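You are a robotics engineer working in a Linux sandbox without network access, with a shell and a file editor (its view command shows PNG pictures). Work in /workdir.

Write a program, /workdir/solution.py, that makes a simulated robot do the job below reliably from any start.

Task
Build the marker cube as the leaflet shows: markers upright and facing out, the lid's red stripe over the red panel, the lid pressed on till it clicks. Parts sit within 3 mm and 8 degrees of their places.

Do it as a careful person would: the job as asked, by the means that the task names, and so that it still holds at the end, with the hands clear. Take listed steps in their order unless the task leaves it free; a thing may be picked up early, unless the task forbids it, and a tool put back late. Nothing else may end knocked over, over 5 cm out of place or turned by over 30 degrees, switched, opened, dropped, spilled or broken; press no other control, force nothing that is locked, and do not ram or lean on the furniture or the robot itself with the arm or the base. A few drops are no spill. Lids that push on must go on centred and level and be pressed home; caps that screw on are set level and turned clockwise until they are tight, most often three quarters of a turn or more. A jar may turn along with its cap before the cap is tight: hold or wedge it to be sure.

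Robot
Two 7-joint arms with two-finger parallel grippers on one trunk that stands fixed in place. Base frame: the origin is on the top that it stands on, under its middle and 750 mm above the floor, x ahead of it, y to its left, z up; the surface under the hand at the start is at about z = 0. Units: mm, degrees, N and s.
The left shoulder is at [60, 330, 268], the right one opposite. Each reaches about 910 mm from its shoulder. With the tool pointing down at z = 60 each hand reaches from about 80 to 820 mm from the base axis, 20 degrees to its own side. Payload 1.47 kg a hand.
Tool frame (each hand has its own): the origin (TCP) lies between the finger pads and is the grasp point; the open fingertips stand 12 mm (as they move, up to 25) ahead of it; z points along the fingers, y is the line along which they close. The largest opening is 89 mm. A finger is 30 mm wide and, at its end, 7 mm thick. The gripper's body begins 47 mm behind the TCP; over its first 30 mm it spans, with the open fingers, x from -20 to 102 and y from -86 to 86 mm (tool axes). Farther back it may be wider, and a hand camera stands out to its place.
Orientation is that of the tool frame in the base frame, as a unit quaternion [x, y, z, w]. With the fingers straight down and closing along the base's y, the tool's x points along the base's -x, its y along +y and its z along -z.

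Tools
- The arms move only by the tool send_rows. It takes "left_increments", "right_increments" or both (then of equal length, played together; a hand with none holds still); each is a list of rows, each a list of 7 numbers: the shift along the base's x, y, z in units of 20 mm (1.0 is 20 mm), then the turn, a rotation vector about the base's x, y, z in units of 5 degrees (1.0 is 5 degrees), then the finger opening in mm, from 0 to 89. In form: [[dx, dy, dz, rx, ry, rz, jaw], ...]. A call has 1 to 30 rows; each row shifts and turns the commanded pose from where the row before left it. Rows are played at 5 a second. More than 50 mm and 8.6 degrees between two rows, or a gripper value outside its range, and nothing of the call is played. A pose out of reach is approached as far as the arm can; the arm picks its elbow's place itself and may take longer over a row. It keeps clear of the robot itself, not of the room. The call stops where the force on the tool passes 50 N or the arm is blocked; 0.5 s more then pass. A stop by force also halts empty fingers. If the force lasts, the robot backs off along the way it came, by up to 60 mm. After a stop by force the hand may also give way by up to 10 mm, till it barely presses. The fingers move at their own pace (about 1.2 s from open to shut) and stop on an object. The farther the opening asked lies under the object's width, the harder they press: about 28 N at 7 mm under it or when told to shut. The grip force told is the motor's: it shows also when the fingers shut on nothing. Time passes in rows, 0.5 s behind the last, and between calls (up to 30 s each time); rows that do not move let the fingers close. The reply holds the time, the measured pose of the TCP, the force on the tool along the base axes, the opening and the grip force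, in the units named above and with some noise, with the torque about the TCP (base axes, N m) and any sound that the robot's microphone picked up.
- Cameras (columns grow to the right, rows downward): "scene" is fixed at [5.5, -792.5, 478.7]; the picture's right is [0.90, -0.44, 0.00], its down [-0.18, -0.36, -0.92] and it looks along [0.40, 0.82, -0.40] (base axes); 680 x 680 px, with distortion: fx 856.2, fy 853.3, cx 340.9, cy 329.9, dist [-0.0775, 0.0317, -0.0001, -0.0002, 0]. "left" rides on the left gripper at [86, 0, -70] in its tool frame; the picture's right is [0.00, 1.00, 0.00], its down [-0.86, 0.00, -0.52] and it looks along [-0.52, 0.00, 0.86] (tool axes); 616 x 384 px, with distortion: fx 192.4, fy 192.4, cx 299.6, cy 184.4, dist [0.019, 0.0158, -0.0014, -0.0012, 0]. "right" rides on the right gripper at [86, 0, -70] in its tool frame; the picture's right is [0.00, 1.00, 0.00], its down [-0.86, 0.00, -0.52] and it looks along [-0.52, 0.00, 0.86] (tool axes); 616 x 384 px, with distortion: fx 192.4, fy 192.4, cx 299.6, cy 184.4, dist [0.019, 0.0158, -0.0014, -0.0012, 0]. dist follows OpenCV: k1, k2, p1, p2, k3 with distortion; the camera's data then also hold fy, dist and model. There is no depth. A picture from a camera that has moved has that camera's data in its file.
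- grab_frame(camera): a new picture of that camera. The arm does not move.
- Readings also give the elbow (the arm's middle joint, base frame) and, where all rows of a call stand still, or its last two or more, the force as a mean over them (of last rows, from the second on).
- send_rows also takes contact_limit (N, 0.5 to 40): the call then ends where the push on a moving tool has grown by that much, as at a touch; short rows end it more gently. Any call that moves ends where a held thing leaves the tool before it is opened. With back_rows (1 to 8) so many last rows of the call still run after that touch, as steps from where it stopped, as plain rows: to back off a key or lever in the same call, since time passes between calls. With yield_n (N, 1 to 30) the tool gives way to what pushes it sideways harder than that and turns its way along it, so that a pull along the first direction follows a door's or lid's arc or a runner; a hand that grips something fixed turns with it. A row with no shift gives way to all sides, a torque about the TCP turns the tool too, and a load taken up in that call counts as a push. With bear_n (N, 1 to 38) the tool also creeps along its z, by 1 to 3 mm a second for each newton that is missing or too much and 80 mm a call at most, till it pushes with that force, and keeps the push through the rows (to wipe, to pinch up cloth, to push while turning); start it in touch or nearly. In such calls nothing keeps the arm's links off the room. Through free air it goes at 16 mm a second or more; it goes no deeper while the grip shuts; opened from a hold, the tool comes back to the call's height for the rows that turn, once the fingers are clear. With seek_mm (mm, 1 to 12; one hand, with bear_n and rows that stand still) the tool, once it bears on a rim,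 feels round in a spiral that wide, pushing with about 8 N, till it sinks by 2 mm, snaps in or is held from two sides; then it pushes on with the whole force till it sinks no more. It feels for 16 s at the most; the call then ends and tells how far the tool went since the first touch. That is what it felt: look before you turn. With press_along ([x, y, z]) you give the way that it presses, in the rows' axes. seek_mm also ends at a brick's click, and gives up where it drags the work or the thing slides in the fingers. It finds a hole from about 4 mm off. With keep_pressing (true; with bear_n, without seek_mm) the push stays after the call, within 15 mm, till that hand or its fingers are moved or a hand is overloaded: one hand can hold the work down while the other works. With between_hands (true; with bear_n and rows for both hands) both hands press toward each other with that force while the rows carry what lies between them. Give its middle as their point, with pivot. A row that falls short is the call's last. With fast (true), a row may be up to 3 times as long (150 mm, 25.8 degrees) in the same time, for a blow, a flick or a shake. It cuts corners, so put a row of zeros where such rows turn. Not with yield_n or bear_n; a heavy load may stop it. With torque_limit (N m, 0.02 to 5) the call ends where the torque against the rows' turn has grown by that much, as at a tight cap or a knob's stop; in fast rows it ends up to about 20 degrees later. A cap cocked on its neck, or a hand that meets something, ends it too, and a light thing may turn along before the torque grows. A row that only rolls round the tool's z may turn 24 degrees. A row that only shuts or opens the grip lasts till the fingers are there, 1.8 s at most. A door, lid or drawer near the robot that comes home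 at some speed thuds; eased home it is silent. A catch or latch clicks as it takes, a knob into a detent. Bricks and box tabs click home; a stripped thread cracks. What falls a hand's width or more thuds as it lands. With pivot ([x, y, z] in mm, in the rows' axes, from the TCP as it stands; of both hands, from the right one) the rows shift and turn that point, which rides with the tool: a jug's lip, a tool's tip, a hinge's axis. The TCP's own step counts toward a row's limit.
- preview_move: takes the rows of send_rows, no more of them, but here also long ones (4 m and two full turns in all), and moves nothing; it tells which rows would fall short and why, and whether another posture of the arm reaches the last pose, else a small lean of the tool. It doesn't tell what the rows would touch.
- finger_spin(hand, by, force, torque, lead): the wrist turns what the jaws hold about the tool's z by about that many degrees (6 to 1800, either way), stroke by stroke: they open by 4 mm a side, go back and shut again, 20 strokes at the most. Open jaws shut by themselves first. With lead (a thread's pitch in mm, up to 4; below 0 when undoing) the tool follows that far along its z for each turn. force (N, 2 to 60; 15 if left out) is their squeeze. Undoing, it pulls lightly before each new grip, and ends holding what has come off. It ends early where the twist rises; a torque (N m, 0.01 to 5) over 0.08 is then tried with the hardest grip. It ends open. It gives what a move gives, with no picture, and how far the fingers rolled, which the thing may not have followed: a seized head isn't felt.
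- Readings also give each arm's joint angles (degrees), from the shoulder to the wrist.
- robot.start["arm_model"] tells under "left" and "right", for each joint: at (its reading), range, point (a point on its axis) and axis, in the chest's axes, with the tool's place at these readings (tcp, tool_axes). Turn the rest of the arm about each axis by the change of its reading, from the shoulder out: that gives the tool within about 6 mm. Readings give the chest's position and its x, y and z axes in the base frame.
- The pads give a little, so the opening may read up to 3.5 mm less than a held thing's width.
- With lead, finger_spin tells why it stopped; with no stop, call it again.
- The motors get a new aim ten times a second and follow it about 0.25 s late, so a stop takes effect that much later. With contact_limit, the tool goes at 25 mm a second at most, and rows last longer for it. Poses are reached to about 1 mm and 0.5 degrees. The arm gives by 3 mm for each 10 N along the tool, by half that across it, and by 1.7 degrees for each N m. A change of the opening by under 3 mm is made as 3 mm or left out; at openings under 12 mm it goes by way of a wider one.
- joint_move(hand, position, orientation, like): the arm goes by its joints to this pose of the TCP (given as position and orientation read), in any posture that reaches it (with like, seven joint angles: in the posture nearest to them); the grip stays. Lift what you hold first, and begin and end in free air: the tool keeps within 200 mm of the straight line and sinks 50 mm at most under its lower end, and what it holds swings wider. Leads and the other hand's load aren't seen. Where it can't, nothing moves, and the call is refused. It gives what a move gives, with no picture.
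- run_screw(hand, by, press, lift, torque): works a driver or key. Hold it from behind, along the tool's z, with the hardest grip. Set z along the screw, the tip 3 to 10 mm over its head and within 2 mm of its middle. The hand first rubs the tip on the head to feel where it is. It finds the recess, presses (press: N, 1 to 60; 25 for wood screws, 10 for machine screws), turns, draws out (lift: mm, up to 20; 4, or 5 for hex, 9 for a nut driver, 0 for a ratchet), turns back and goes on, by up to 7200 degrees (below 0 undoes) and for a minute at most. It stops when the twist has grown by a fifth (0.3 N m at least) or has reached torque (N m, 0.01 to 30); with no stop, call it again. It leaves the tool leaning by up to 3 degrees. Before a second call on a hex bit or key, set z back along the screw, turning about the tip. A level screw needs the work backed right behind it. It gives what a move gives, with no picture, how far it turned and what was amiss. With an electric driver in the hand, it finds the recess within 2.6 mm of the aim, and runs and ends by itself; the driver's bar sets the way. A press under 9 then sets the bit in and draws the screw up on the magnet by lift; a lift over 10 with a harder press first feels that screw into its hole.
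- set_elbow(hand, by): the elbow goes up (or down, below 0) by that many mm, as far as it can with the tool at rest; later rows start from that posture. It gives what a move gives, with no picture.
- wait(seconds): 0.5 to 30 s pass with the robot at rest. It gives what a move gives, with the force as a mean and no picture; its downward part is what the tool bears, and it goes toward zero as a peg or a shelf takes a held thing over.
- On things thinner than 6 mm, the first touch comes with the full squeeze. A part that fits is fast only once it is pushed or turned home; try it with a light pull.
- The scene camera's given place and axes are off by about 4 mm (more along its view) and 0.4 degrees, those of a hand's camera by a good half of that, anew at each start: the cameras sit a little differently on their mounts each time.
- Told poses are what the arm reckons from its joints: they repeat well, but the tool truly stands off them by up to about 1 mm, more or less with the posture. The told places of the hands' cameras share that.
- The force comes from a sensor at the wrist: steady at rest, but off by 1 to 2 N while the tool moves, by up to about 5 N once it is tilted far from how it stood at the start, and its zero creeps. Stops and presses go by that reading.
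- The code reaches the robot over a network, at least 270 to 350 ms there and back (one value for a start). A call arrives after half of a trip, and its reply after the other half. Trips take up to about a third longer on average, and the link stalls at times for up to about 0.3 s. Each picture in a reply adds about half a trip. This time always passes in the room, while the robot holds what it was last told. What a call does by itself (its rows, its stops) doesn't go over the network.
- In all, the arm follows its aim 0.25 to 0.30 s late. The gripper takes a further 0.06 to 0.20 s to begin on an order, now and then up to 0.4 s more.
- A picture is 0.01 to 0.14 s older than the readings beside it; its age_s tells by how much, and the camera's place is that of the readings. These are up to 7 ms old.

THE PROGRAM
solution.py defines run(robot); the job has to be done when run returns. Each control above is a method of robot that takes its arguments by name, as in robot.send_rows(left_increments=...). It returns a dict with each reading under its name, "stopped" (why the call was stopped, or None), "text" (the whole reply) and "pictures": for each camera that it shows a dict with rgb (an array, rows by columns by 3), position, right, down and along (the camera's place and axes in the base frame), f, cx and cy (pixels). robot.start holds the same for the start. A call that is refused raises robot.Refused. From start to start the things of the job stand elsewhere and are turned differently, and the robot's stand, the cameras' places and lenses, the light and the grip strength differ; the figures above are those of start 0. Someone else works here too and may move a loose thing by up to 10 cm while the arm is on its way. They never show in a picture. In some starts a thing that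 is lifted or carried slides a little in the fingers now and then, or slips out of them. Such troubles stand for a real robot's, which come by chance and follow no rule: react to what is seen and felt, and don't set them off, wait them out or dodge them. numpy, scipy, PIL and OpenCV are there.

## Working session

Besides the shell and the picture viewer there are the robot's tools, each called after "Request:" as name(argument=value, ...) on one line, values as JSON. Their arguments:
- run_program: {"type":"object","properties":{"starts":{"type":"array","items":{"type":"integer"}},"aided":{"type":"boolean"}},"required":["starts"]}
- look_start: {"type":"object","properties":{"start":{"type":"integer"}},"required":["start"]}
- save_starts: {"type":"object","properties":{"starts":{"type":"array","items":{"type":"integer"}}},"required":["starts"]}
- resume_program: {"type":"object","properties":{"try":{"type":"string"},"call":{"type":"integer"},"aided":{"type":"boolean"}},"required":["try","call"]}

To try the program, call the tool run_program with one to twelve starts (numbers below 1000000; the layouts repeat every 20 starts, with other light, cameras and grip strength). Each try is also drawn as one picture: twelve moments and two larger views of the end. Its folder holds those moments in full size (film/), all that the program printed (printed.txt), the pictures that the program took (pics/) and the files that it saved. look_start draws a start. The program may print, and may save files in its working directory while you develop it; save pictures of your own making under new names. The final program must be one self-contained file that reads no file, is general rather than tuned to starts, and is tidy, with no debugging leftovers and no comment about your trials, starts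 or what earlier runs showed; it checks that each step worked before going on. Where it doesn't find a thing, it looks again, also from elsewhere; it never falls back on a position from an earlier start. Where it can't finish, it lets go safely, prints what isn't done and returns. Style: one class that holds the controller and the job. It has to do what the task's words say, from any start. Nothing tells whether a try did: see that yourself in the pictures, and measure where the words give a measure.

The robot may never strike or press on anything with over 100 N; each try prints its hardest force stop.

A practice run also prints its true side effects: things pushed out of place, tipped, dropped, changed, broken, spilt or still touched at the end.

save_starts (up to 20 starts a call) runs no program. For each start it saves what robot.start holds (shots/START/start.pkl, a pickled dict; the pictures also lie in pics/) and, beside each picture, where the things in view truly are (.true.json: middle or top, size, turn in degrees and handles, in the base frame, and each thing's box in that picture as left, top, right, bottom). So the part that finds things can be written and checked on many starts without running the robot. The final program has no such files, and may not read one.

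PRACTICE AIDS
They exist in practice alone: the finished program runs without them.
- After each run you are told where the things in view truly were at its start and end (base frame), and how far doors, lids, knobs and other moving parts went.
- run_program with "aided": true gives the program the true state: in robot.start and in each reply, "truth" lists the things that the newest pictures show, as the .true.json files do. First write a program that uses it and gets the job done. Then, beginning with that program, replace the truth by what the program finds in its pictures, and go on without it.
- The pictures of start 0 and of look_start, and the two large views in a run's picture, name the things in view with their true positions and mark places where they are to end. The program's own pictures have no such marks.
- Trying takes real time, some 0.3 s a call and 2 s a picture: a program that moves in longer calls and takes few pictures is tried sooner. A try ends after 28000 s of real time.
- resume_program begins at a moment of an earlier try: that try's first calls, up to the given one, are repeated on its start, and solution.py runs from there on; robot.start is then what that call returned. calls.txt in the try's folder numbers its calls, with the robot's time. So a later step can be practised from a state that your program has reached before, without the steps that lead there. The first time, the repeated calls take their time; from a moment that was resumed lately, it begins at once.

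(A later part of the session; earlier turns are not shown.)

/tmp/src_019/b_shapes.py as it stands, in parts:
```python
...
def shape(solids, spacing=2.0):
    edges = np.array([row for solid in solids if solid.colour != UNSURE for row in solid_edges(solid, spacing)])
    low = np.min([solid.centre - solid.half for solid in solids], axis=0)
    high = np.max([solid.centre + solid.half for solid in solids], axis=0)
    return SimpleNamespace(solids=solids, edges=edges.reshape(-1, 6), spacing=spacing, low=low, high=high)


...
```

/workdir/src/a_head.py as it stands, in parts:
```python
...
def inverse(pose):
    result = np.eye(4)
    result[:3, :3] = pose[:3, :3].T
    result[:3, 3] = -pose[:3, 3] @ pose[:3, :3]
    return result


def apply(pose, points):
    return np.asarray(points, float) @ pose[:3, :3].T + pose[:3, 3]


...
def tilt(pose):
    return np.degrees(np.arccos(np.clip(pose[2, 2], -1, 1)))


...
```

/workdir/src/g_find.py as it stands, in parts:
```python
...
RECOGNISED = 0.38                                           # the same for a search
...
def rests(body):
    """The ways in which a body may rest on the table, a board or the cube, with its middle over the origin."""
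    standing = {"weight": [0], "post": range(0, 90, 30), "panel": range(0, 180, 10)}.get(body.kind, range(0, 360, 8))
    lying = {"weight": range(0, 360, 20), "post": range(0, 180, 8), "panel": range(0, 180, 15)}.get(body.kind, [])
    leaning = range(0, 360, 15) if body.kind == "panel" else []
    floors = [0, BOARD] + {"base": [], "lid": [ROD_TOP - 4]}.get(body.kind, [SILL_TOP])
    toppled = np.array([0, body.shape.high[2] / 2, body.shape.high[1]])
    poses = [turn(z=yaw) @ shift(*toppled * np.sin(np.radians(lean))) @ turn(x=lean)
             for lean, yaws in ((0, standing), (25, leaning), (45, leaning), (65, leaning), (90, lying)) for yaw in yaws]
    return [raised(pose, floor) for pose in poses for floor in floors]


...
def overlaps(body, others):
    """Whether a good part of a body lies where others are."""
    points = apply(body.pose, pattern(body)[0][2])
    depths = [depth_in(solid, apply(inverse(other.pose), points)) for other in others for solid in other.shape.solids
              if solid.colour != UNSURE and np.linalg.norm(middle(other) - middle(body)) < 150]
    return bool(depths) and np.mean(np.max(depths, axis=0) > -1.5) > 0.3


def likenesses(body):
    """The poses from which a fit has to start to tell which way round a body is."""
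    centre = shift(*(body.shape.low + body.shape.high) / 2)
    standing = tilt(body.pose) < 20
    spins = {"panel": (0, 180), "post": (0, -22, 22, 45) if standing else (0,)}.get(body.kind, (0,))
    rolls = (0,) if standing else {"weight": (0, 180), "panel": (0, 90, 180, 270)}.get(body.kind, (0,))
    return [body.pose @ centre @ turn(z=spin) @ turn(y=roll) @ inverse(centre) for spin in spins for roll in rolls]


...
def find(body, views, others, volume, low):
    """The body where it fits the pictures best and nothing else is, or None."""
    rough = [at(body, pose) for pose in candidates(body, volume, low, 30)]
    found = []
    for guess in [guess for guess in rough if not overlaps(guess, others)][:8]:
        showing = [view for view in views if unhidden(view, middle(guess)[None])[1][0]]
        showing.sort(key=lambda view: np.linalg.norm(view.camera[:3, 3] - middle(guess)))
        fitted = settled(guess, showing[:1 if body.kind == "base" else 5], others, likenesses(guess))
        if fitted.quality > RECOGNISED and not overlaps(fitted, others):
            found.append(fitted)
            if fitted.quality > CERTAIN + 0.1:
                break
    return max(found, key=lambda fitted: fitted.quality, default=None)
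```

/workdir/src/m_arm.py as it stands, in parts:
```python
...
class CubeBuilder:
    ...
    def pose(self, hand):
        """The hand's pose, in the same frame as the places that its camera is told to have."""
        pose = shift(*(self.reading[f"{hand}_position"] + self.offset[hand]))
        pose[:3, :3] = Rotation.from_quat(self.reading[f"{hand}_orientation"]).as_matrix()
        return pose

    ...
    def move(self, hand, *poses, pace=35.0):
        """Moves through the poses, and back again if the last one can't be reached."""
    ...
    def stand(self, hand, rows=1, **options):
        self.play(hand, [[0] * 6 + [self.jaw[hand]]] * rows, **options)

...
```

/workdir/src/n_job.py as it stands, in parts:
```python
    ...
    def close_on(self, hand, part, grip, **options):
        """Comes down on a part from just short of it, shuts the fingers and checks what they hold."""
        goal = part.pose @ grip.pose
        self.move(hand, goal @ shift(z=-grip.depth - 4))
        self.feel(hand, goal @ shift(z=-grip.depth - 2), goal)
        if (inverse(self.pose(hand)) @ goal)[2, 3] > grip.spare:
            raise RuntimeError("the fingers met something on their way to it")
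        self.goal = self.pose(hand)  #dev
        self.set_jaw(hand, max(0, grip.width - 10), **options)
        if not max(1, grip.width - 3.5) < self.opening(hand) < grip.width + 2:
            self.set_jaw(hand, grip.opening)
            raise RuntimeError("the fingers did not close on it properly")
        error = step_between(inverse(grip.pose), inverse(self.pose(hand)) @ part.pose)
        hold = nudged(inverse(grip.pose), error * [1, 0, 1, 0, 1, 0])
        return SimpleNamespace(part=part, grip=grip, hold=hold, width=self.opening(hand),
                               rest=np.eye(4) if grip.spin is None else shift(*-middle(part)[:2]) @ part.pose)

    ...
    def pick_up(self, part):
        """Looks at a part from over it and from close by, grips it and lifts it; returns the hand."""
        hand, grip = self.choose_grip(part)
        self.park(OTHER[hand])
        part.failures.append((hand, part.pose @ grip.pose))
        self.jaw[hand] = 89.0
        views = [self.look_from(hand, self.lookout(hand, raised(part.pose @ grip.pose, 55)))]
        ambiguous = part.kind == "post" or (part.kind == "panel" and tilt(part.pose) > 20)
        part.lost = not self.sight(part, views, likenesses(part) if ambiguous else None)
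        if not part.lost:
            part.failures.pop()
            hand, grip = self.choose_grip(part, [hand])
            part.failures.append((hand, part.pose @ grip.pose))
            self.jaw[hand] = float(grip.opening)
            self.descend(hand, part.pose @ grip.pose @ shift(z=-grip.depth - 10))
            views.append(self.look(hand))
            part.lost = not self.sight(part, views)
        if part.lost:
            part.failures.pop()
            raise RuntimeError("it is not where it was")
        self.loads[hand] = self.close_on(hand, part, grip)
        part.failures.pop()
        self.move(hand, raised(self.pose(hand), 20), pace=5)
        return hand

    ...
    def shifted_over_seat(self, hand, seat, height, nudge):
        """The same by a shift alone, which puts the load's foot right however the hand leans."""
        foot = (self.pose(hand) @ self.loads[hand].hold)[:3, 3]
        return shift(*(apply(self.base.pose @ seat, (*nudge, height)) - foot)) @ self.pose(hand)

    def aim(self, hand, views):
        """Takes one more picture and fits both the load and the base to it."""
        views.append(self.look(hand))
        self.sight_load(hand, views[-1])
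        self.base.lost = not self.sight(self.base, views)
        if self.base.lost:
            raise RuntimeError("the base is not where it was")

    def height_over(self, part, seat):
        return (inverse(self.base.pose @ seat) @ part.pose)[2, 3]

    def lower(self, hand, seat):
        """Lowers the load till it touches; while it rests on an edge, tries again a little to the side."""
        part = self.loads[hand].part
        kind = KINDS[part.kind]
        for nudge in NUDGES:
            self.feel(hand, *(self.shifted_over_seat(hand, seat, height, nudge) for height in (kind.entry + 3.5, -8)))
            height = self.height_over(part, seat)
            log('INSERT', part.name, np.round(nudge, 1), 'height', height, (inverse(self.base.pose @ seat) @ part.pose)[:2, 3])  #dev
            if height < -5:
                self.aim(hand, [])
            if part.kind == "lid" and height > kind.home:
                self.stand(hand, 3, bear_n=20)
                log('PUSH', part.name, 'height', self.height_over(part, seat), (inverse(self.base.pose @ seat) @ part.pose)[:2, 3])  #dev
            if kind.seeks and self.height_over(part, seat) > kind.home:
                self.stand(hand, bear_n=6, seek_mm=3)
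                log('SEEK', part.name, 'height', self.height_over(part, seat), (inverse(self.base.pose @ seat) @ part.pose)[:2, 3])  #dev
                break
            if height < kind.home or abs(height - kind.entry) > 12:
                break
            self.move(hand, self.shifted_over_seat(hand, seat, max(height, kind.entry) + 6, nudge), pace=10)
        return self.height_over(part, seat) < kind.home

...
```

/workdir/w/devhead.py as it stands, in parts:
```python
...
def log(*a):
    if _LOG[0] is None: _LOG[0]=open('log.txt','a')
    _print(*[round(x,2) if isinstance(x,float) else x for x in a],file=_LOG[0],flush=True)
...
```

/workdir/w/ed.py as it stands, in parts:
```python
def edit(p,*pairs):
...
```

View /tmp/a.png

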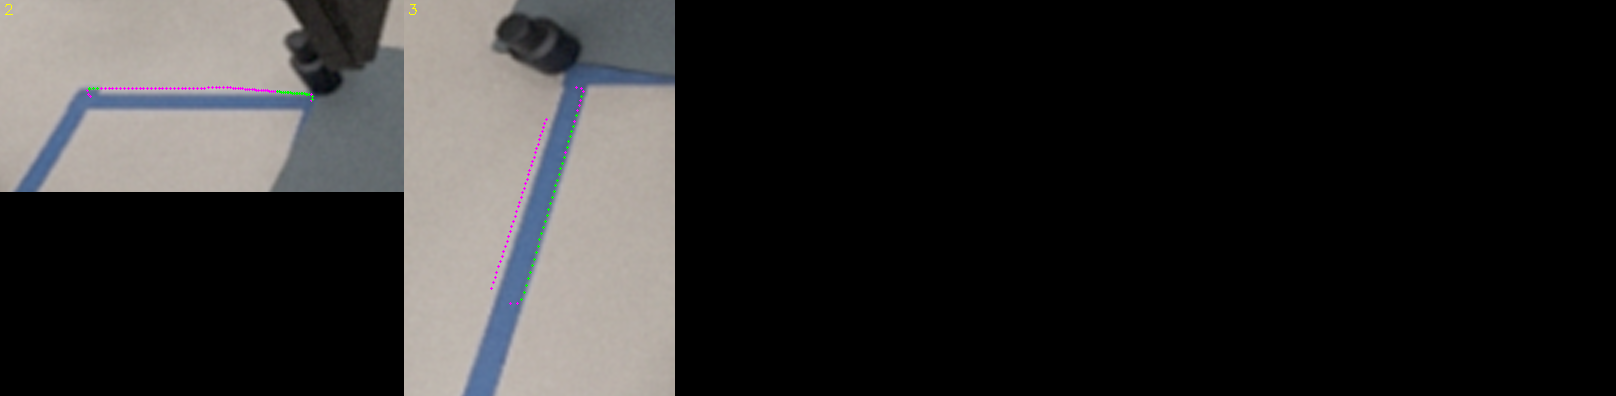

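```bash
cd /workdir/w; cat > /tmp/e3.py <<'E'
from ed import edit
edit('g_find.py',
('leaning = range(0, 360, 15) if body.kind == "panel" else []','leaning = range(0, 360, 15) if body.kind == "panel" and body.pose is not None else []'),
('''def likenesses(body):''','''def can_rest(body):
    """Whether a body is clear of the table, and on edge only as a holder has it."""
    on_edge = body.kind == "panel" and abs(body.pose[2, 1]) < 0.15 and tilt(body.pose) > 15
    return apply(body.pose, body.shape.edges[:, :3])[:, 2].min() > -7 and not on_edge


def likenesses(body):'''),
('if fitted.quality > RECOGNISED and not overlaps(fitted, others):','if fitted.quality > RECOGNISED and can_rest(fitted) and not overlaps(fitted, others):'),
)
edit('n_job.py',
('''        self.jaw[hand] = 89.0
        views = [self.look_from''','''        self.jaw[hand], part.lost = 89.0, True
        views = [self.look_from'''),
(('''            height = self.height_over(part, seat)
            log('INSERT''','''            self.move(hand, self.shifted_over_seat(hand, seat, max'''),'''            log('INSERT', part.name, np.round(nudge, 1), 'height', self.height_over(part, seat), (inverse(self.base.pose @ seat) @ part.pose)[:2, 3])  #dev
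            if self.height_over(part, seat) < -5:
                self.aim(hand, [])
            if part.kind == "lid" and self.height_over(part, seat) > kind.home:
                self.stand(hand, 3, bear_n=20)
                log('PUSH', part.name, 'height', self.height_over(part, seat), (inverse(self.base.pose @ seat) @ part.pose)[:2, 3])  #dev
            if kind.seeks and self.height_over(part, seat) > kind.home:
                self.stand(hand, bear_n=6, seek_mm=3)
                log('SEEK', part.name, 'height', self.height_over(part, seat), (inverse(self.base.pose @ seat) @ part.pose)[:2, 3])  #dev
            height = self.height_over(part, seat)
            if kind.seeks or height < kind.home or abs(height - kind.entry) > 12:
                break
'''),
('''        return self.height_over(part, seat) < kind.home''','''        return height < kind.home'''),
)
E
PYTHONPATH=. python /tmp/e3.py; python build.py drop; cd ..; grep -B3 -A6 "^PUSH" runs/020_start263/log.txt | bash w/sl.sh | sed 's/ J \[[^]]*\]//' | cut -c1-150;  for s in 260 264 269 272; do awk '/^load/{l=$0} /^sight/{s2=s1; s1=$0} /yield_n/{print l; print s2; print s1}' runs/020_start$s/log.txt | sed 's/(.*)//' | cut -c1-120; done
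```

```text
1582 lines
 mv393 l t751 [319.2 173.1 132.7] y-261 e [ 0.2 -0.5 13.9 0.2 0. -0.2] o 48.1 26.1 c6 TOUCH
INSERT lid [0 0] height 5.94 [0.44 0.16]
 mv394 l t752 [319.8 173.2 126.4] y-261 e [ 0.8 -0.4 7.6 0.3 0.5 -0.2] o 48.1 26.9 {'bear_n': 20} ('heard','snap')
PUSH lid height -0.36 [0.32 0.5 ]
 mv395 l t754 [317.3 173.8 129.8] y-261 e [ -2. 0.4 -10.5 -0.1 -0.1 0.1] o 48.1 26.4 
 mv396 l t755 [319.9 172.9 144.2] y-261 e [ 0.6 -0.5 3.9 -0.1 -0.4 0. ] o 48.1 25.7 
 mv397 l t757 [319.5 173.2 126.9] y-262 e [ 0.5 -0.3 8.1 0.1 0.1 -0.1] o 48.1 26.9 c6 TOUCH
INSERT lid [0 0] height 0.14 [0.29 0.39]
 mv398 l t759 [320.2 173.5 126.4] y-261 e [ 1.2 0. 7.6 0.1 0.2 -0. ] o 48.1 26.7 {'bear_n': 30} 
 mv399 l t761 [319.5 173.7 126.6] y-261 e [ 0.5 0.2 7.8 -0. 0.3 -0. ] o 66.5 0.1 
load [ 0.22  0.02  0.26 -0.    0.22 -0.  ] slide 0 0.88 0.88 0.93 45
sight brass weight  moved [ 1.3 -0.3  0.3 -0.   0.   0.9] q 0.9 0.93 15
sight brass weight  moved [ 1.2 -0.  -0.2 -0.5 -0.1 -1.2] q 0.96 1.0 27
load [-0.27  0.02 -1.3  -0.   -0.2   0.01] slide -1 0.73 0.62 0.98 44
sight steel weight  moved [-0.9 -1.1  0.2  0.  -0.  -0.8] q 0.88 1.0 11
sight steel weight  moved [ 0.5  1.1  0.9 -0.1 -0.   0. ] q 0.89 1.0 18
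load [-0.16  0.3   1.09 -0.02  0.23  0.01] slide 1 0.7 0.67 0.93 46
sight brass weight  moved [-1.8  0.3  0.1 -0.  -0.   1.3] q 0.93 1.0 14
sight brass weight  moved [ 0.1  0.4 -0.1  0.9  0.   0.9] q 0.91 0.96 28
load [ 0.71  0.27  0.68 -0.01  0.12 -0.  ] slide 0 0.87 0.87 1.0 45
sight steel weight  moved [-3.1  0.4  0.2  0.2  0.1  4.3] q 0.78 0.93 14
sight steel weight  moved [ 0.5 -0.  -0.3  0.1 -0.1  0.2] q 0.86 0.96 25
load [ 0.12 -0.09 -0.12  0.    0.42  0.03] slide 0 0.85 0.85 1.0 43
sight steel weight  moved [ 0.5  0.6  0.   0.   0.  -0.1] q 0.65 0.73 15
sight steel weight  moved [-0.2 -0.9 -0.9 -0.3  0.  -0.2] q 0.78 0.85 26
```

Request:
run_program(starts=[281,282,285,286,287,290,291,295,296,297], aided=true)

```text
start 281: the program ran to its end; ended at 1134 s after 606 calls; force stops 0; side effects: none; picture: runs/021_start281/film.png
truly, at the start (base frame, mm): cube base middle [283.0, -71.0, 51.0], turned 93.0 degrees; brass weight middle [354.0, 236.0, 28.0], turned -71.0 degrees; brass weight middle [319.0, 295.0, 28.0], turned -126.0 degrees; steel weight middle [226.0, 175.0, 28.0], turned -67.0 degrees; corner post middle [400.0, 374.0, 48.0], turned -90.0 degrees; corner post middle [400.0, 318.0, 48.0], turned -90.0 degrees; corner post middle [400.0, 262.0, 48.0], turned -90.0 degrees; corner post middle [400.0, 206.0, 48.0], turned -90.0 degrees; red marker panel middle [370.0, -358.0, 45.0], turned -90.0 degrees; blue marker panel middle [260.0, -358.0, 45.0], turned -90.0 degrees; green marker panel middle [425.0, -358.0, 45.0], turned -90.0 degrees; yellow marker panel middle [315.0, -358.0, 45.0], turned -90.0 degrees; cube lid middle [308.0, -215.0, 19.0], turned -19.0 degrees; leaflet middle [575.0, 0.0, 133.0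], turned -90.0 degrees; kitting board middle [340.0, -290.0, 11.0], turned -90.0 degrees; kitting board middle [340.0, 290.0, 10.0], turned -90.0 degrees
truly, at the end (base frame, mm): cube base middle [283.0, -71.0, 51.0], turned 94.0 degrees; brass weight middle [266.0, -90.0, 34.0], turned 114.0 degrees; brass weight middle [302.0, -88.0, 34.0], turned -159.0 degrees; steel weight middle [264.0, -55.0, 34.0], turned -40.0 degrees; corner post middle [234.0, -28.0, 54.0], turned -176.0 degrees; corner post middle [240.0, -121.0, 54.0], turned -177.0 degrees; corner post middle [332.0, -115.0, 54.0], turned -87.0 degrees; corner post middle [326.0, -23.0, 54.0], turned -86.0 degrees; red marker panel middle [329.0, -68.0, 56.0], turned 93.0 degrees; blue marker panel middle [281.0, -25.0, 56.0], turned -177.0 degrees; green marker panel middle [237.0, -74.0, 56.0], turned -87.0 degrees; yellow marker panel middle [286.0, -118.0, 56.0], turned 3.0 degrees; cube lid middle [283.0, -71.0, 105.0], turned 94.0 degrees; grey lead middle [126.0, -644.0, 11.0]; test lamp switch middle [467.0, -561.0, 30.0], turned to 7.0 degrees (shut -7.0, open 7.0); violet test lamp middle [486.0, -536.0, 42.0], turned 142.0 degrees
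truly, parts that move: test lamp switch turns from -7 (shut) to 7 (open) degrees: 7 at the start, 7 to 7 on the way, 7 at the end; table scale tare button slides from 0 (shut) to 2 (open) mm: -0 at the start, -0 to -0 on the way, -0 at the end

start 282: the program ran to its end; ended at 879 s after 476 calls; force stops 0; side effects: none; picture: runs/021_start282/film.png
truly, at the start (base frame, mm): cube base middle [364.0, -50.0, 51.0], turned 86.0 degrees; brass weight middle [437.0, 236.0, 28.0], turned 65.0 degrees; brass weight middle [327.0, 284.0, 28.0], turned -31.0 degrees; steel weight middle [207.0, 122.0, 28.0], turned -75.0 degrees; corner post middle [376.0, 311.0, 48.0], turned -87.0 degrees; corner post middle [379.0, 255.0, 48.0], turned -87.0 degrees; corner post middle [381.0, 199.0, 48.0], turned -87.0 degrees; corner post middle [384.0, 143.0, 48.0], turned -87.0 degrees; red marker panel middle [370.0, -408.0, 45.0], turned -90.0 degrees; blue marker panel middle [260.0, -408.0, 45.0], turned -90.0 degrees; green marker panel middle [425.0, -408.0, 45.0], turned -90.0 degrees; yellow marker panel middle [315.0, -408.0, 45.0], turned -90.0 degrees; cube lid middle [333.0, -223.0, 19.0], turned 83.0 degrees; leaflet middle [575.0, -50.0, 133.0], turned -90.0 degrees; kitting board middle [340.0, -340.0, 11.0], turned -90.0 degrees; kitting board middle [320.0, 224.0, 10.0], turned -87.0 degrees
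truly, at the end (base frame, mm): cube base middle [365.0, -53.0, 51.0], turned 84.0 degrees; brass weight middle [381.0, -72.0, 34.0], turned -26.0 degrees; brass weight middle [345.0, -69.0, 34.0], turned 149.0 degrees; steel weight middle [349.0, -33.0, 34.0], turned -85.0 degrees; corner post middle [416.0, -12.0, 54.0], turned -98.0 degrees; corner post middle [406.0, -103.0, 54.0], turned -96.0 degrees; corner post middle [315.0, -93.0, 54.0], turned -97.0 degrees; corner post middle [324.0, -2.0, 54.0], turned -93.0 degrees; blue marker panel middle [370.0, -6.0, 56.0], turned 173.0 degrees; green marker panel middle [319.0, -47.0, 56.0], turned -96.0 degrees; cube lid middle [365.0, -53.0, 105.0], turned 84.0 degrees; test lamp switch middle [467.0, -611.0, 30.0], turned to 7.0 degrees (shut -7.0, open 7.0); grey lead middle [126.0, -694.0, 11.0]; kitting board middle [340.0, -340.0, 11.0], turned -90.0 degrees; violet test lamp middle [486.0, -586.0, 42.0], turned 142.0 degrees; grey plug middle [28.0, -670.0, 15.0], turned -90.0 degrees
truly, parts that move: test lamp switch turns from -7 (shut) to 7 (open) degrees: 7 at the start, 7 to 7 on the way, 7 at the end; table scale tare button slides from 0 (shut) to 2 (open) mm: -0 at the start, -0 to -0 on the way, -0 at the end; mailer box lid turns from 0 (shut) to 125 (open) degrees: -0 at the start, -0 to -0 on the way, -0 at the end

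start 285: the program ran to its end; ended at 1277 s after 672 calls; force stops 0; side effects: none; picture: runs/021_start285/film.png
truly, at the start (base frame, mm): cube base middle [344.0, 57.0, 51.0], turned -55.0 degrees; brass weight middle [336.0, 234.0, 28.0], turned 142.0 degrees; brass weight middle [341.0, 431.0, 28.0], turned -99.0 degrees; steel weight middle [172.0, 239.0, 20.0], turned 103.0 degrees; corner post middle [400.0, 424.0, 48.0], turned -90.0 degrees; corner post middle [400.0, 368.0, 48.0], turned -90.0 degrees; corner post middle [400.0, 312.0, 48.0], turned -90.0 degrees; corner post middle [400.0, 256.0, 48.0], turned -90.0 degrees; red marker panel middle [371.0, -316.0, 45.0], turned -88.0 degrees; green marker panel middle [426.0, -314.0, 45.0], turned -88.0 degrees; yellow marker panel middle [316.0, -318.0, 45.0], turned -88.0 degrees; cube lid middle [392.0, -114.0, 17.0], turned 96.0 degrees; kitting board middle [339.0, -249.0, 11.0], turned -88.0 degrees; kitting board middle [340.0, 340.0, 10.0], turned -90.0 degrees; leaflet middle [575.0, 50.0, 133.0], turned -90.0 degrees; small white box middle [531.0, 451.0, 34.0], turned -90.0 degrees
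truly, at the end (base frame, mm): cube base middle [344.0, 57.0, 51.0], turned -55.0 degrees; brass weight middle [320.0, 61.0, 34.0], turned 127.0 degrees; brass weight middle [349.0, 82.0, 34.0], turned 67.0 degrees; steel weight middle [370.0, 52.0, 34.0], turned 56.0 degrees; corner post middle [409.0, 46.0, 54.0], turned -145.0 degrees; corner post middle [281.0, 68.0, 54.0], turned -144.0 degrees; corner post middle [355.0, 121.0, 54.0], turned -55.0 degrees; corner post middle [334.0, -7.0, 54.0], turned -145.0 degrees; red marker panel middle [308.0, 30.0, 56.0], turned -54.0 degrees; blue marker panel middle [372.0, 20.0, 56.0], turned 35.0 degrees; green marker panel middle [381.0, 84.0, 56.0], turned 126.0 degrees; yellow marker panel middle [318.0, 95.0, 56.0], turned -145.0 degrees; cube lid middle [411.0, 168.0, 12.0], turned -72.0 degrees; grey lead middle [126.0, -594.0, 11.0]; test lamp switch middle [467.0, -511.0, 30.0], turned to 7.0 degrees (shut -7.0, open 7.0); yellow lead middle [125.0, -688.0, 11.0]
truly, parts that move: table scale tare button slides from 0 (shut) to 2 (open) mm: -0 at the start, -0 to -0 on the way, -0 at the end; test lamp switch turns from -7 (shut) to 7 (open) degrees: 7 at the start, 7 to 7 on the way, 7 at the end; tracker power switch turns from -7 (shut) to 7 (open) degrees: -7 at the start, -7 to -7 on the way, -7 at the end; mailer box lid turns from 0 (shut) to 125 (open) degrees: -0 at the start, -0 to -0 on the way, -0 at the end

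start 286: the program ran to its end; ended at 687 s after 389 calls; force stops 0; side effects: none; picture: runs/021_start286/film.png
truly, at the start (base frame, mm): cube base middle [318.0, 156.0, 51.0], turned 124.0 degrees; brass weight middle [254.0, 310.0, 28.0], turned 68.0 degrees; brass weight middle [246.0, 444.0, 28.0], turned -108.0 degrees; steel weight middle [162.0, 296.0, 28.0], turned -102.0 degrees; corner post middle [345.0, 480.0, 48.0], turned -93.0 degrees; corner post middle [342.0, 424.0, 48.0], turned -93.0 degrees; corner post middle [339.0, 368.0, 48.0], turned -93.0 degrees; corner post middle [336.0, 312.0, 48.0], turned -93.0 degrees; red marker panel middle [320.0, -258.0, 45.0], turned -90.0 degrees; blue marker panel middle [210.0, -258.0, 45.0], turned -90.0 degrees; green marker panel middle [375.0, -258.0, 45.0], turned -90.0 degrees; yellow marker panel middle [265.0, -258.0, 45.0], turned -90.0 degrees; cube lid middle [317.0, -74.0, 19.0], turned -40.0 degrees; leaflet middle [525.0, 100.0, 133.0], turned -90.0 degrees; small white box middle [481.0, 501.0, 34.0], turned -90.0 degrees; kitting board middle [281.0, 399.0, 10.0], turned -93.0 degrees
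truly, at the end (base frame, mm): cube base middle [318.0, 156.0, 51.0], turned 124.0 degrees; corner post middle [253.0, 168.0, 54.0], turned -146.0 degrees; corner post middle [305.0, 92.0, 54.0], turned -57.0 degrees; corner post middle [382.0, 143.0, 54.0], turned -56.0 degrees; corner post middle [330.0, 220.0, 54.0], turned -57.0 degrees; red marker panel middle [356.0, 182.0, 56.0], turned 124.0 degrees; green marker panel middle [279.0, 130.0, 56.0], turned -56.0 degrees; cube lid middle [318.0, 156.0, 105.0], turned 124.0 degrees; tracker power switch middle [445.0, -600.0, 51.0], turned to -7.0 degrees (shut -7.0, open 7.0); test lamp switch middle [417.0, -461.0, 30.0], turned to 7.0 degrees (shut -7.0, open 7.0); kitting board middle [281.0, 399.0, 10.0], turned -93.0 degrees; log key middle [445.0, -650.0, 48.0], slid to -0.0 (shut 0.0, open 5.0); grey lead middle [76.0, -544.0, 11.0]; violet test lamp middle [436.0, -436.0, 42.0], turned 142.0 degrees; small white box middle [481.0, 501.0, 34.0], turned -90.0 degrees; yellow lead middle [75.0, -638.0, 11.0]
truly, parts that move: mailer box lid turns from 0 (shut) to 125 (open) degrees: -0 at the start, -0 to -0 on the way, -0 at the end; test lamp switch turns from -7 (shut) to 7 (open) degrees: 7 at the start, 7 to 7 on the way, 7 at the end; tracker power switch turns from -7 (shut) to 7 (open) degrees: -7 at the start, -7 to -7 on the way, -7 at the end; table scale tare button slides from 0 (shut) to 2 (open) mm: -0 at the start, -0 to -0 on the way, -0 at the end; log key slides from 0 (shut) to 5 (open) mm: -0 at the start, -0 to -0 on the way, -0 at the end

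start 287: the program ran to its end; ended at 794 s after 434 calls; force stops 0; side effects: none; picture: runs/021_start287/film.png
truly, at the start (base frame, mm): cube base middle [313.0, 78.0, 51.0], turned -20.0 degrees; brass weight middle [377.0, 296.0, 28.0], turned 15.0 degrees; brass weight middle [251.0, 252.0, 28.0], turned -12.0 degrees; steel weight middle [197.0, 239.0, 28.0], turned -151.0 degrees; corner post middle [349.0, 403.0, 48.0], turned -99.0 degrees; corner post middle [339.0, 348.0, 48.0], turned -99.0 degrees; corner post middle [330.0, 293.0, 48.0], turned -99.0 degrees; corner post middle [321.0, 237.0, 48.0], turned -99.0 degrees; red marker panel middle [320.0, -308.0, 45.0], turned -90.0 degrees; blue marker panel middle [210.0, -308.0, 45.0], turned -90.0 degrees; green marker panel middle [375.0, -308.0, 45.0], turned -90.0 degrees; yellow marker panel middle [265.0, -308.0, 45.0], turned -90.0 degrees; cube lid middle [295.0, -156.0, 19.0], turned -134.0 degrees; small white box middle [481.0, 451.0, 34.0], turned -90.0 degrees; leaflet middle [525.0, 50.0, 133.0], turned -90.0 degrees; kitting board middle [276.0, 330.0, 10.0], turned -99.0 degrees
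truly, at the end (base frame, mm): cube base middle [314.0, 77.0, 51.0], turned -21.0 degrees; corner post middle [373.0, 105.0, 54.0], turned 157.0 degrees; corner post middle [255.0, 50.0, 54.0], turned -111.0 degrees; corner post middle [287.0, 137.0, 54.0], turned -110.0 degrees; corner post middle [341.0, 19.0, 54.0], turned -110.0 degrees; blue marker panel middle [357.0, 62.0, 56.0], turned 69.0 degrees; yellow marker panel middle [271.0, 94.0, 56.0], turned -110.0 degrees; cube lid middle [314.0, 77.0, 105.0], turned -21.0 degrees; test lamp switch middle [417.0, -511.0, 30.0], turned to 7.0 degrees (shut -7.0, open 7.0); tracker power switch middle [445.0, -650.0, 51.0], turned to -7.0 degrees (shut -7.0, open 7.0); violet test lamp middle [436.0, -486.0, 42.0], turned 142.0 degrees; table scale tare button middle [194.0, 720.0, 19.0], slid to -0.0 (shut 0.0, open 2.0); grey lead middle [76.0, -594.0, 11.0]; log key middle [445.0, -700.0, 48.0], slid to -0.0 (shut 0.0, open 5.0); small white box middle [481.0, 451.0, 34.0], turned -90.0 degrees; kitting board middle [276.0, 330.0, 10.0], turned -99.0 degrees
truly, parts that move: test lamp switch turns from -7 (shut) to 7 (open) degrees: 7 at the start, 7 to 7 on the way, 7 at the end; tracker power switch turns from -7 (shut) to 7 (open) degrees: -7 at the start, -7 to -7 on the way, -7 at the end; table scale tare button slides from 0 (shut) to 2 (open) mm: -0 at the start, -0 to -0 on the way, -0 at the end; log key slides from 0 (shut) to 5 (open) mm: -0 at the start, -0 to -0 on the way, -0 at the end

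start 290: the program ran to its end; ended at 1174 s after 624 calls; force stops 0; side effects: none; picture: runs/021_start290/film.png
truly, at the start (base frame, mm): cube base middle [363.0, 27.0, 51.0], turned -83.0 degrees; brass weight middle [437.0, 275.0, 28.0], turned 14.0 degrees; brass weight middle [343.0, 474.0, 20.0], turned 106.0 degrees; steel weight middle [265.0, 206.0, 20.0], turned 25.0 degrees; corner post middle [400.0, 424.0, 48.0], turned -90.0 degrees; corner post middle [400.0, 368.0, 48.0], turned -90.0 degrees; corner post middle [400.0, 312.0, 48.0], turned -90.0 degrees; corner post middle [400.0, 256.0, 48.0], turned -90.0 degrees; red marker panel middle [370.0, -308.0, 45.0], turned -90.0 degrees; blue marker panel middle [260.0, -308.0, 45.0], turned -90.0 degrees; green marker panel middle [425.0, -308.0, 45.0], turned -90.0 degrees; yellow marker panel middle [315.0, -308.0, 45.0], turned -90.0 degrees; cube lid middle [391.0, -118.0, 18.0], turned -177.0 degrees; leaflet middle [575.0, 50.0, 133.0], turned -90.0 degrees; kitting board middle [340.0, 340.0, 10.0], turned -90.0 degrees; kitting board middle [340.0, -240.0, 11.0], turned -90.0 degrees
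truly, at the end (base frame, mm): cube base middle [363.0, 27.0, 51.0], turned -83.0 degrees; corner post middle [414.0, -13.0, 54.0], turned -173.0 degrees; corner post middle [311.0, 67.0, 54.0], turned -81.0 degrees; corner post middle [403.0, 79.0, 54.0], turned -81.0 degrees; corner post middle [323.0, -24.0, 54.0], turned -82.0 degrees; red marker panel middle [317.0, 22.0, 56.0], turned -83.0 degrees; green marker panel middle [408.0, 33.0, 56.0], turned 97.0 degrees; yellow marker panel middle [356.0, 73.0, 56.0], turned -173.0 degrees; cube lid middle [363.0, 27.0, 105.0], turned -83.0 degrees; grey lead middle [126.0, -594.0, 11.0]; test lamp switch middle [467.0, -511.0, 30.0], turned to 7.0 degrees (shut -7.0, open 7.0); yellow lead middle [125.0, -688.0, 11.0]; kitting board middle [340.0, 340.0, 10.0], turned -90.0 degrees; grey plug middle [28.0, -570.0, 15.0], turned -90.0 degrees; tracker power switch middle [495.0, -650.0, 51.0], turned to -7.0 degrees (shut -7.0, open 7.0); violet test lamp middle [486.0, -486.0, 42.0], turned 142.0 degrees
truly, parts that move: test lamp switch turns from -7 (shut) to 7 (open) degrees: 7 at the start, 7 to 7 on the way, 7 at the end; mailer box lid turns from 0 (shut) to 125 (open) degrees: -0 at the start, -0 to -0 on the way, -0 at the end; table scale tare button slides from 0 (shut) to 2 (open) mm: -0 at the start, -0 to -0 on the way, -0 at the end; tracker power switch turns from -7 (shut) to 7 (open) degrees: -7 at the start, -7 to -7 on the way, -7 at the end

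start 291: the program ran to its end; ended at 752 s after 407 calls; force stops 0; side effects: none; picture: runs/021_start291/film.png
truly, at the start (base frame, mm): cube base middle [335.0, -38.0, 51.0], turned 92.0 degrees; brass weight middle [285.0, 412.0, 28.0], turned 127.0 degrees; brass weight middle [443.0, 299.0, 28.0], turned 18.0 degrees; steel weight middle [267.0, 287.0, 28.0], turned -108.0 degrees; corner post middle [392.0, 391.0, 48.0], turned -90.0 degrees; corner post middle [393.0, 335.0, 48.0], turned -90.0 degrees; corner post middle [393.0, 279.0, 48.0], turned -90.0 degrees; corner post middle [393.0, 223.0, 48.0], turned -90.0 degrees; red marker panel middle [370.0, -358.0, 45.0], turned -90.0 degrees; blue marker panel middle [260.0, -358.0, 45.0], turned -90.0 degrees; green marker panel middle [425.0, -358.0, 45.0], turned -90.0 degrees; yellow marker panel middle [315.0, -358.0, 45.0], turned -90.0 degrees; cube lid middle [311.0, -199.0, 19.0], turned 100.0 degrees; kitting board middle [340.0, -290.0, 11.0], turned -90.0 degrees; leaflet middle [575.0, 0.0, 133.0], turned -90.0 degrees; kitting board middle [333.0, 307.0, 10.0], turned -90.0 degrees
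truly, at the end (base frame, mm): cube base middle [336.0, -39.0, 51.0], turned 92.0 degrees; corner post middle [287.0, 6.0, 54.0], turned -176.0 degrees; corner post middle [384.0, -82.0, 54.0], turned -88.0 degrees; corner post middle [292.0, -87.0, 54.0], turned -88.0 degrees; corner post middle [380.0, 10.0, 54.0], turned -92.0 degrees; blue marker panel middle [334.0, 9.0, 56.0], turned -177.0 degrees; green marker panel middle [289.0, -41.0, 56.0], turned -87.0 degrees; yellow marker panel middle [339.0, -84.0, 56.0], turned 3.0 degrees; cube lid middle [336.0, -39.0, 105.0], turned 93.0 degrees; grey lead middle [126.0, -644.0, 11.0]; test lamp switch middle [467.0, -561.0, 30.0], turned to 7.0 degrees (shut -7.0, open 7.0); violet test lamp middle [486.0, -536.0, 42.0], turned 142.0 degrees; grey plug middle [28.0, -620.0, 15.0], turned -90.0 degrees; yellow lead middle [125.0, -738.0, 11.0]; kitting board middle [333.0, 307.0, 10.0], turned -90.0 degrees; tracker power switch middle [495.0, -700.0, 51.0], turned to -7.0 degrees (shut -7.0, open 7.0)
truly, parts that move: test lamp switch turns from -7 (shut) to 7 (open) degrees: 7 at the start, 7 to 7 on the way, 7 at the end; table scale tare button slides from 0 (shut) to 2 (open) mm: -0 at the start, -0 to -0 on the way, -0 at the end; tracker power switch turns from -7 (shut) to 7 (open) degrees: -7 at the start, -7 to -7 on the way, -7 at the end

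start 295: the program ran to its end; ended at 1109 s after 609 calls; force stops 0; side effects: none; picture: runs/021_start295/film.png
truly, at the start (base frame, mm): cube base middle [324.0, 52.0, 51.0], turned 27.0 degrees; brass weight middle [289.0, 357.0, 28.0], turned -156.0 degrees; brass weight middle [285.0, 449.0, 28.0], turned 165.0 degrees; steel weight middle [157.0, 264.0, 20.0], turned -123.0 degrees; corner post middle [400.0, 424.0, 48.0], turned -90.0 degrees; corner post middle [400.0, 368.0, 48.0], turned -90.0 degrees; corner post middle [400.0, 312.0, 48.0], turned -90.0 degrees; corner post middle [400.0, 256.0, 48.0], turned -90.0 degrees; red marker panel middle [370.0, -308.0, 45.0], turned -90.0 degrees; blue marker panel middle [260.0, -308.0, 45.0], turned -90.0 degrees; green marker panel middle [425.0, -308.0, 45.0], turned -90.0 degrees; yellow marker panel middle [315.0, -308.0, 45.0], turned -90.0 degrees; cube lid middle [354.0, -128.0, 19.0], turned 98.0 degrees; leaflet middle [575.0, 50.0, 133.0], turned -90.0 degrees; kitting board middle [340.0, -240.0, 11.0], turned -90.0 degrees; kitting board middle [340.0, 340.0, 10.0], turned -90.0 degrees
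truly, at the end (base frame, mm): cube base middle [325.0, 53.0, 51.0], turned 27.0 degrees; brass weight middle [301.0, 61.0, 34.0], turned -173.0 degrees; brass weight middle [317.0, 29.0, 34.0], turned 129.0 degrees; steel weight middle [332.0, 78.0, 34.0], turned 129.0 degrees; corner post middle [345.0, 115.0, 54.0], turned -154.0 degrees; corner post middle [304.0, -9.0, 54.0], turned -65.0 degrees; corner post middle [263.0, 73.0, 54.0], turned -63.0 degrees; corner post middle [386.0, 33.0, 54.0], turned -60.0 degrees; red marker panel middle [345.0, 11.0, 56.0], turned 27.0 degrees; blue marker panel middle [170.0, 191.0, 37.0], turned -121.0 degrees; green marker panel middle [303.0, 94.0, 56.0], turned -153.0 degrees; yellow marker panel middle [283.0, 33.0, 56.0], turned -64.0 degrees; cube lid middle [325.0, 53.0, 105.0], turned 27.0 degrees; grey lead middle [126.0, -594.0, 11.0]; test lamp switch middle [467.0, -511.0, 30.0], turned to 7.0 degrees (shut -7.0, open 7.0); yellow lead middle [125.0, -688.0, 11.0]
truly, parts that move: test lamp switch turns from -7 (shut) to 7 (open) degrees: 7 at the start, 7 to 7 on the way, 7 at the end; tracker power switch turns from -7 (shut) to 7 (open) degrees: -7 at the start, -7 to -7 on the way, -7 at the end; table scale tare button slides from 0 (shut) to 2 (open) mm: -0 at the start, -0 to -0 on the way, -0 at the end

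start 296: the program ran to its end; ended at 1284 s after 692 calls; force stops 0; side effects: none; picture: runs/021_start296/film.png
truly, at the start (base frame, mm): cube base middle [378.0, 94.0, 51.0], turned 78.0 degrees; brass weight middle [359.0, 472.0, 20.0], turned -70.0 degrees; brass weight middle [449.0, 371.0, 28.0], turned -102.0 degrees; steel weight middle [207.0, 234.0, 20.0], turned 72.0 degrees; corner post middle [400.0, 424.0, 48.0], turned -90.0 degrees; corner post middle [400.0, 368.0, 48.0], turned -90.0 degrees; corner post middle [400.0, 312.0, 48.0], turned -90.0 degrees; corner post middle [400.0, 256.0, 48.0], turned -90.0 degrees; red marker panel middle [370.0, -308.0, 45.0], turned -90.0 degrees; blue marker panel middle [260.0, -308.0, 45.0], turned -90.0 degrees; green marker panel middle [425.0, -308.0, 45.0], turned -90.0 degrees; yellow marker panel middle [315.0, -308.0, 45.0], turned -90.0 degrees; cube lid middle [379.0, -147.0, 19.0], turned -46.0 degrees; leaflet middle [575.0, 50.0, 133.0], turned -90.0 degrees; kitting board middle [340.0, -240.0, 11.0], turned -90.0 degrees; kitting board middle [340.0, 340.0, 10.0], turned -90.0 degrees
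truly, at the end (base frame, mm): cube base middle [378.0, 94.0, 51.0], turned 78.0 degrees; brass weight middle [356.0, 80.0, 34.0], turned -56.0 degrees; brass weight middle [392.0, 73.0, 34.0], turned 137.0 degrees; steel weight middle [364.0, 116.0, 34.0], turned 79.0 degrees; corner post middle [344.0, 149.0, 54.0], turned -12.0 degrees; corner post middle [414.0, 40.0, 54.0], turned -103.0 degrees; corner post middle [324.0, 58.0, 54.0], turned -102.0 degrees; corner post middle [434.0, 129.0, 54.0], turned -102.0 degrees; red marker panel middle [423.0, 85.0, 56.0], turned 78.0 degrees; blue marker panel middle [388.0, 140.0, 56.0], turned 168.0 degrees; green marker panel middle [334.0, 103.0, 56.0], turned -102.0 degrees; yellow marker panel middle [369.0, 49.0, 56.0], turned -12.0 degrees; cube lid middle [378.0, 94.0, 105.0], turned 78.0 degrees; grey lead middle [126.0, -594.0, 11.0]; test lamp switch middle [467.0, -511.0, 30.0], turned to 7.0 degrees (shut -7.0, open 7.0); yellow lead middle [125.0, -688.0, 11.0]
truly, parts that move: table scale tare button slides from 0 (shut) to 2 (open) mm: -0 at the start, -0 to -0 on the way, -0 at the end; test lamp switch turns from -7 (shut) to 7 (open) degrees: 7 at the start, 7 to 7 on the way, 7 at the end; tracker power switch turns from -7 (shut) to 7 (open) degrees: -7 at the start, -7 to -7 on the way, -7 at the end; mailer box lid turns from 0 (shut) to 125 (open) degrees: -0 at the start, -0 to -0 on the way, -0 at the end

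start 297: the program ran to its end; ended at 2041 s after 982 calls; force stops 0; side effects: none; picture: runs/021_start297/film.png
truly, at the start (base frame, mm): cube base middle [320.0, -61.0, 51.0], turned -120.0 degrees; brass weight middle [310.0, 325.0, 28.0], turned -175.0 degrees; brass weight middle [474.0, 311.0, 20.0], turned -147.0 degrees; steel weight middle [271.0, 404.0, 28.0], turned 110.0 degrees; corner post middle [400.0, 374.0, 48.0], turned -90.0 degrees; corner post middle [400.0, 318.0, 48.0], turned -90.0 degrees; corner post middle [400.0, 262.0, 48.0], turned -90.0 degrees; corner post middle [400.0, 206.0, 48.0], turned -90.0 degrees; red marker panel middle [370.0, -358.0, 45.0], turned -90.0 degrees; blue marker panel middle [260.0, -358.0, 45.0], turned -90.0 degrees; green marker panel middle [425.0, -358.0, 45.0], turned -90.0 degrees; yellow marker panel middle [315.0, -358.0, 45.0], turned -90.0 degrees; cube lid middle [350.0, -232.0, 19.0], turned -90.0 degrees; kitting board middle [340.0, -290.0, 11.0], turned -90.0 degrees; leaflet middle [575.0, 0.0, 133.0], turned -90.0 degrees; kitting board middle [340.0, 290.0, 10.0], turned -90.0 degrees
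truly, at the end (base frame, mm): cube base middle [319.0, -63.0, 51.0], turned -121.0 degrees; steel weight middle [325.0, -89.0, 34.0], turned -26.0 degrees; corner post middle [336.0, -127.0, 54.0], turned 149.0 degrees; corner post middle [303.0, 0.0, 54.0], turned -121.0 degrees; corner post middle [383.0, -47.0, 54.0], turned -115.0 degrees; corner post middle [256.0, -79.0, 54.0], turned -122.0 degrees; red marker panel middle [227.0, -146.0, 7.0], turned 88.0 degrees; blue marker panel middle [245.0, -177.0, 15.0], turned 23.0 degrees; yellow marker panel middle [344.0, -24.0, 56.0], turned 149.0 degrees; cube lid middle [319.0, -63.0, 105.0], turned -121.0 degrees; grey lead middle [126.0, -644.0, 11.0]; test lamp switch middle [467.0, -561.0, 30.0], turned to 7.0 degrees (shut -7.0, open 7.0); violet test lamp middle [486.0, -536.0, 42.0], turned 142.0 degrees; grey plug middle [28.0, -620.0, 15.0], turned -90.0 degrees; yellow lead middle [125.0, -738.0, 11.0]; tracker power switch middle [495.0, -700.0, 51.0], turned to -7.0 degrees (shut -7.0, open 7.0)
truly, parts that move: test lamp switch turns from -7 (shut) to 7 (open) degrees: 7 at the start, 7 to 7 on the way, 7 at the end; table scale tare button slides from 0 (shut) to 2 (open) mm: -0 at the start, -0 to -0 on the way, -0 at the end; tracker power switch turns from -7 (shut) to 7 (open) degrees: -7 at the start, -7 to -7 on the way, -7 at the end
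```

```bash
cd /workdir; python w/sum.py 021 | sed 's/corner //g; s/ on their way to it//; s/ panel//g; s/ weight//g' | cut -c1-200
```

```text
021_start281 c606 v116 
  DROP brass [308. 135. 179.] thud c97 v22 brass SLIP >(305 190 8 y9 t0), 0.92 br br
  DROP steel [226. 175. 180.] None c170 v37 steel SLIP >(229 173 18 y85 t90), 0.84 sts co
  DROP post [318. 131. 205.] thud c265 v55 post SLIP >(238 69 9 y111 t90), 0.83 co co co
   c393 v78 yellow SLIP >(283 -431 7 y-125 t90), 0.9
  DROP yellow [ 313. -454.   36.] None c417 v83 yellow SLIP >(283 -431 7 y-125 t90), 0.93
   c439 v88 ASIDE yellow s-20/270 ye gr bl re li => The marker cube is built.
021_start282 c476 v101 
  DROP brass [380. -67. 171.] thud c97 v23 brass SLIP br(q0.75/0.48/0.23/22) >(380 -54 21 y-0 t0), 0.93 br br
  DROP steel [279.  79. 180.] thud c176 v38 steel SLIP >(243 106 8 y0 t0), 0.83 st co co
  DROP post [376. 312. 105.] None c269 v58 post SLIP >(412 91 -0 y-3 t0), 0.79 co co ye gr bl re
   c437 v93 lid SLIP
   c438 v93 lid the right arm was stopped >(332 -221 8 y83 t0), 0.89 lips => The marker cube is built.
021_start285 c672 v169  br
   c111 v27 brass it is not where it was >(253 388 7 y5 t0), 0.94
  DROP brass [354. 209. 180.] thud c137 v32 brass SLIP >(331 254 7 y2 t0), 0.92 br st co co
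  DROP post [400. 255. 204.] None c249 v57 post SLIP >(400 255 8 y102 t0), 0.9 co co ye gr bl re
  DROP lid [398.  95. 168.] None c427 v92 lid SLIP [no lid ] [no lid ]
   c460 v103 lid the lid is nowhere to be seen [no lid ] [no lid ]
   c497 v114 lid the lid is nowhere to be seen [no lid ] [no lid ]
   c531 v125 lid the lid is nowhere to be seen [no lid ] [no lid ]
   c566 v136 lid the lid is nowhere to be seen [no lid ] [no lid ]
   c600 v147 lid the lid is nowhere to be seen [no lid ] [no lid ]
   c634 v158 lid the lid is nowhere to be seen [no lid ] [no lid ]
   c669 v169 lid the lid is nowhere to be seen
   c669 v169 GAVE UP the lid could not be put in => The marker cube is built.
021_start286 c389 v80  br br st co co co co ye gr bl re li => The marker cube is built.
021_start287 c434 v90 
  DROP brass [337. 183. 180.] thud c95 v22 brass SLIP >(347 209 7 y-0 t0), 0.88 br br st co co(q0.88/0.53/0.95/148) co co#2 ye gr bl re
  DROP lid [350. -11. 160.] None c393 v82 lid SLIP >(362 -54 0 y-78 t0), 0.87 lip => The marker cube is built.
021_start290 c624 v122 
  DROP brass [334. 106. 179.] thud c92 v22 brass SLIP br(q0.82/0.18/0.5/14) >(322 109 10 y89 t90), 0.86
   c114 v27 ASIDE brass s0/270 br br st co co co co ye
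  DROP green [419. -87. 199.] None c361 v72 green SLIP >(485 84 62 y70 t101), 0.53 >(435 155 13 y13 t89), 0.93
   c410 v85 ASIDE green s20/270 UPRIGHT 1.0 0.87 gr bl
  DROP red [ 348. -176.  199.] thud c508 v101 red SLIP >(387 -235 10 y-1 t82), 0.91 re
   c581 v114 lid SLIP >(388 -116 7 y-167 t6), 0.85 li => The marker cube is built.
021_start291 c407 v85  br br
  DROP steel [267. 289.  81.] None c140 v32 steel SLIP >(266 288 8 y-0 t0), 0.83 st co co co co ye gr bl re lip => The marker cube is built.
021_start295 c609 v107  brs br sts co co(q0.83/0.47/1.0/133) co
   c238 v52 post SLIP >(311 174 -0 y29 t0), 0.86 co ye gr
   c334 v72 blue SLIP >(290 -236 12 y-34 t84), 0.88
   c356 v77 ASIDE blue s-20/180
   c428 v84 blue it does not go in
   c447 v86 blue it does not go in
   c466 v88 blue it does not go in
   c485 v90 blue it does not go in
   c504 v92 blue it does not go in
   c523 v94 blue it does not go in
   c524 v94 GAVE UP the blue could not be put in >(169 189 -0 y-120 t0), 0.89 re#37 li => The marker cube is built.
021_start296 c692 v139 
  DROP brass [424. 235. 181.] thud c92 v22 brass SLIP >(433 271 7 y-1 t0), 0.88 br br st co co co
   c250 v57 post SLIP >(282 338 16 y34 t90), 0.84 co ye
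  DROP green [ 425. -308.  198.] thud c346 v75 green SLIP >(415 -345 8 y-91 t38), 0.94 >(364 -307 8 y-89 t0), 0.54 >(364 -307 8 y-90 t0), 0.51
   c402 v91 ASIDE green s35/0
   c418 v93 green it is not where it was >(332 -511 0 y129 t90), 0.99 UPRIGHT 0.88 1.0
   c451 v100 green it is upside down UPRIGHT 1.0 0.88 gr bl
  DROP red [ 376. -239.  199.] thud c546 v114 red SLIP >(354 -236 20 y-53 t89), 0.91
   c569 v119 red SLIP >(338 -231 10 y-45 t70), 0.92
   c589 v124 ASIDE red s-20/180
   c606 v126 ASIDE red s-20/180 re li => The marker cube is built.
021_start297 c982 v249 
  DROP brass [409. 164. 180.] thud c102 v22 brass SLIP >(439 215 8 y-0 t0), 0.82 br brs
  DROP steel [271. 403. 179.] None c172 v37 steel SLIP >(274 423 10 y179 t90), 0.84 st co co co co ye gr
  DROP blue [ 297. -103.  191.] None c396 v81 blue SLIP bl(q0.62/0.87/0.22/167) [no blue] [no blue]
   c431 v92 blue the blue is nowhere to be seen bl(q0.61/0.87/0.2/197) [no blue] [no blue]
   c467 v103 blue the blue is nowhere to be seen bl(q0.62/0.87/0.2/191) [no blue] [no blue]
   c502 v114 blue the blue is nowhere to be seen bl(q0.62/0.86/0.21/163) [no blue] [no blue]
   c537 v125 blue the blue is nowhere to be seen bl(q0.61/0.87/0.18/179) [no blue] [no blue]
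   c573 v136 blue the blue is nowhere to be seen bl(q0.62/0.87/0.22/158) [no blue] [no blue]
   c608 v147 blue the blue is nowhere to be seen bl(q0.62/0.87/0.21/193) [no blue] [no blue]
   c644 v158 blue the blue is nowhere to be seen
   c644 v158 GAVE UP the blue could not be put in bl(q0.63/0.86/0.16/171) [no blue] [no blue]
  DROP red [ 289. -184.  199.] thud c694 v171 red SLIP >(266 -148 7 y-94 t92), 0.79
   c720 v176 red the fingers met something
   c726 v178 red it is not where it was [no red ] [no red ]
   c768 v189 red the red is nowhere to be seen [no red ] [no red ]
   c805 v200 red the red is nowhere to be seen [no red ] [no red ]
   c840 v211 red the red is nowhere to be seen [no red ] [no red ]
   c875 v222 red the red is nowhere to be seen [no red ] [no red ]
   c910 v233 red the red is nowhere to be seen
   c910 v233 GAVE UP the red could not be put in [no red ] [no red ] lip => The marker cube is built.
```

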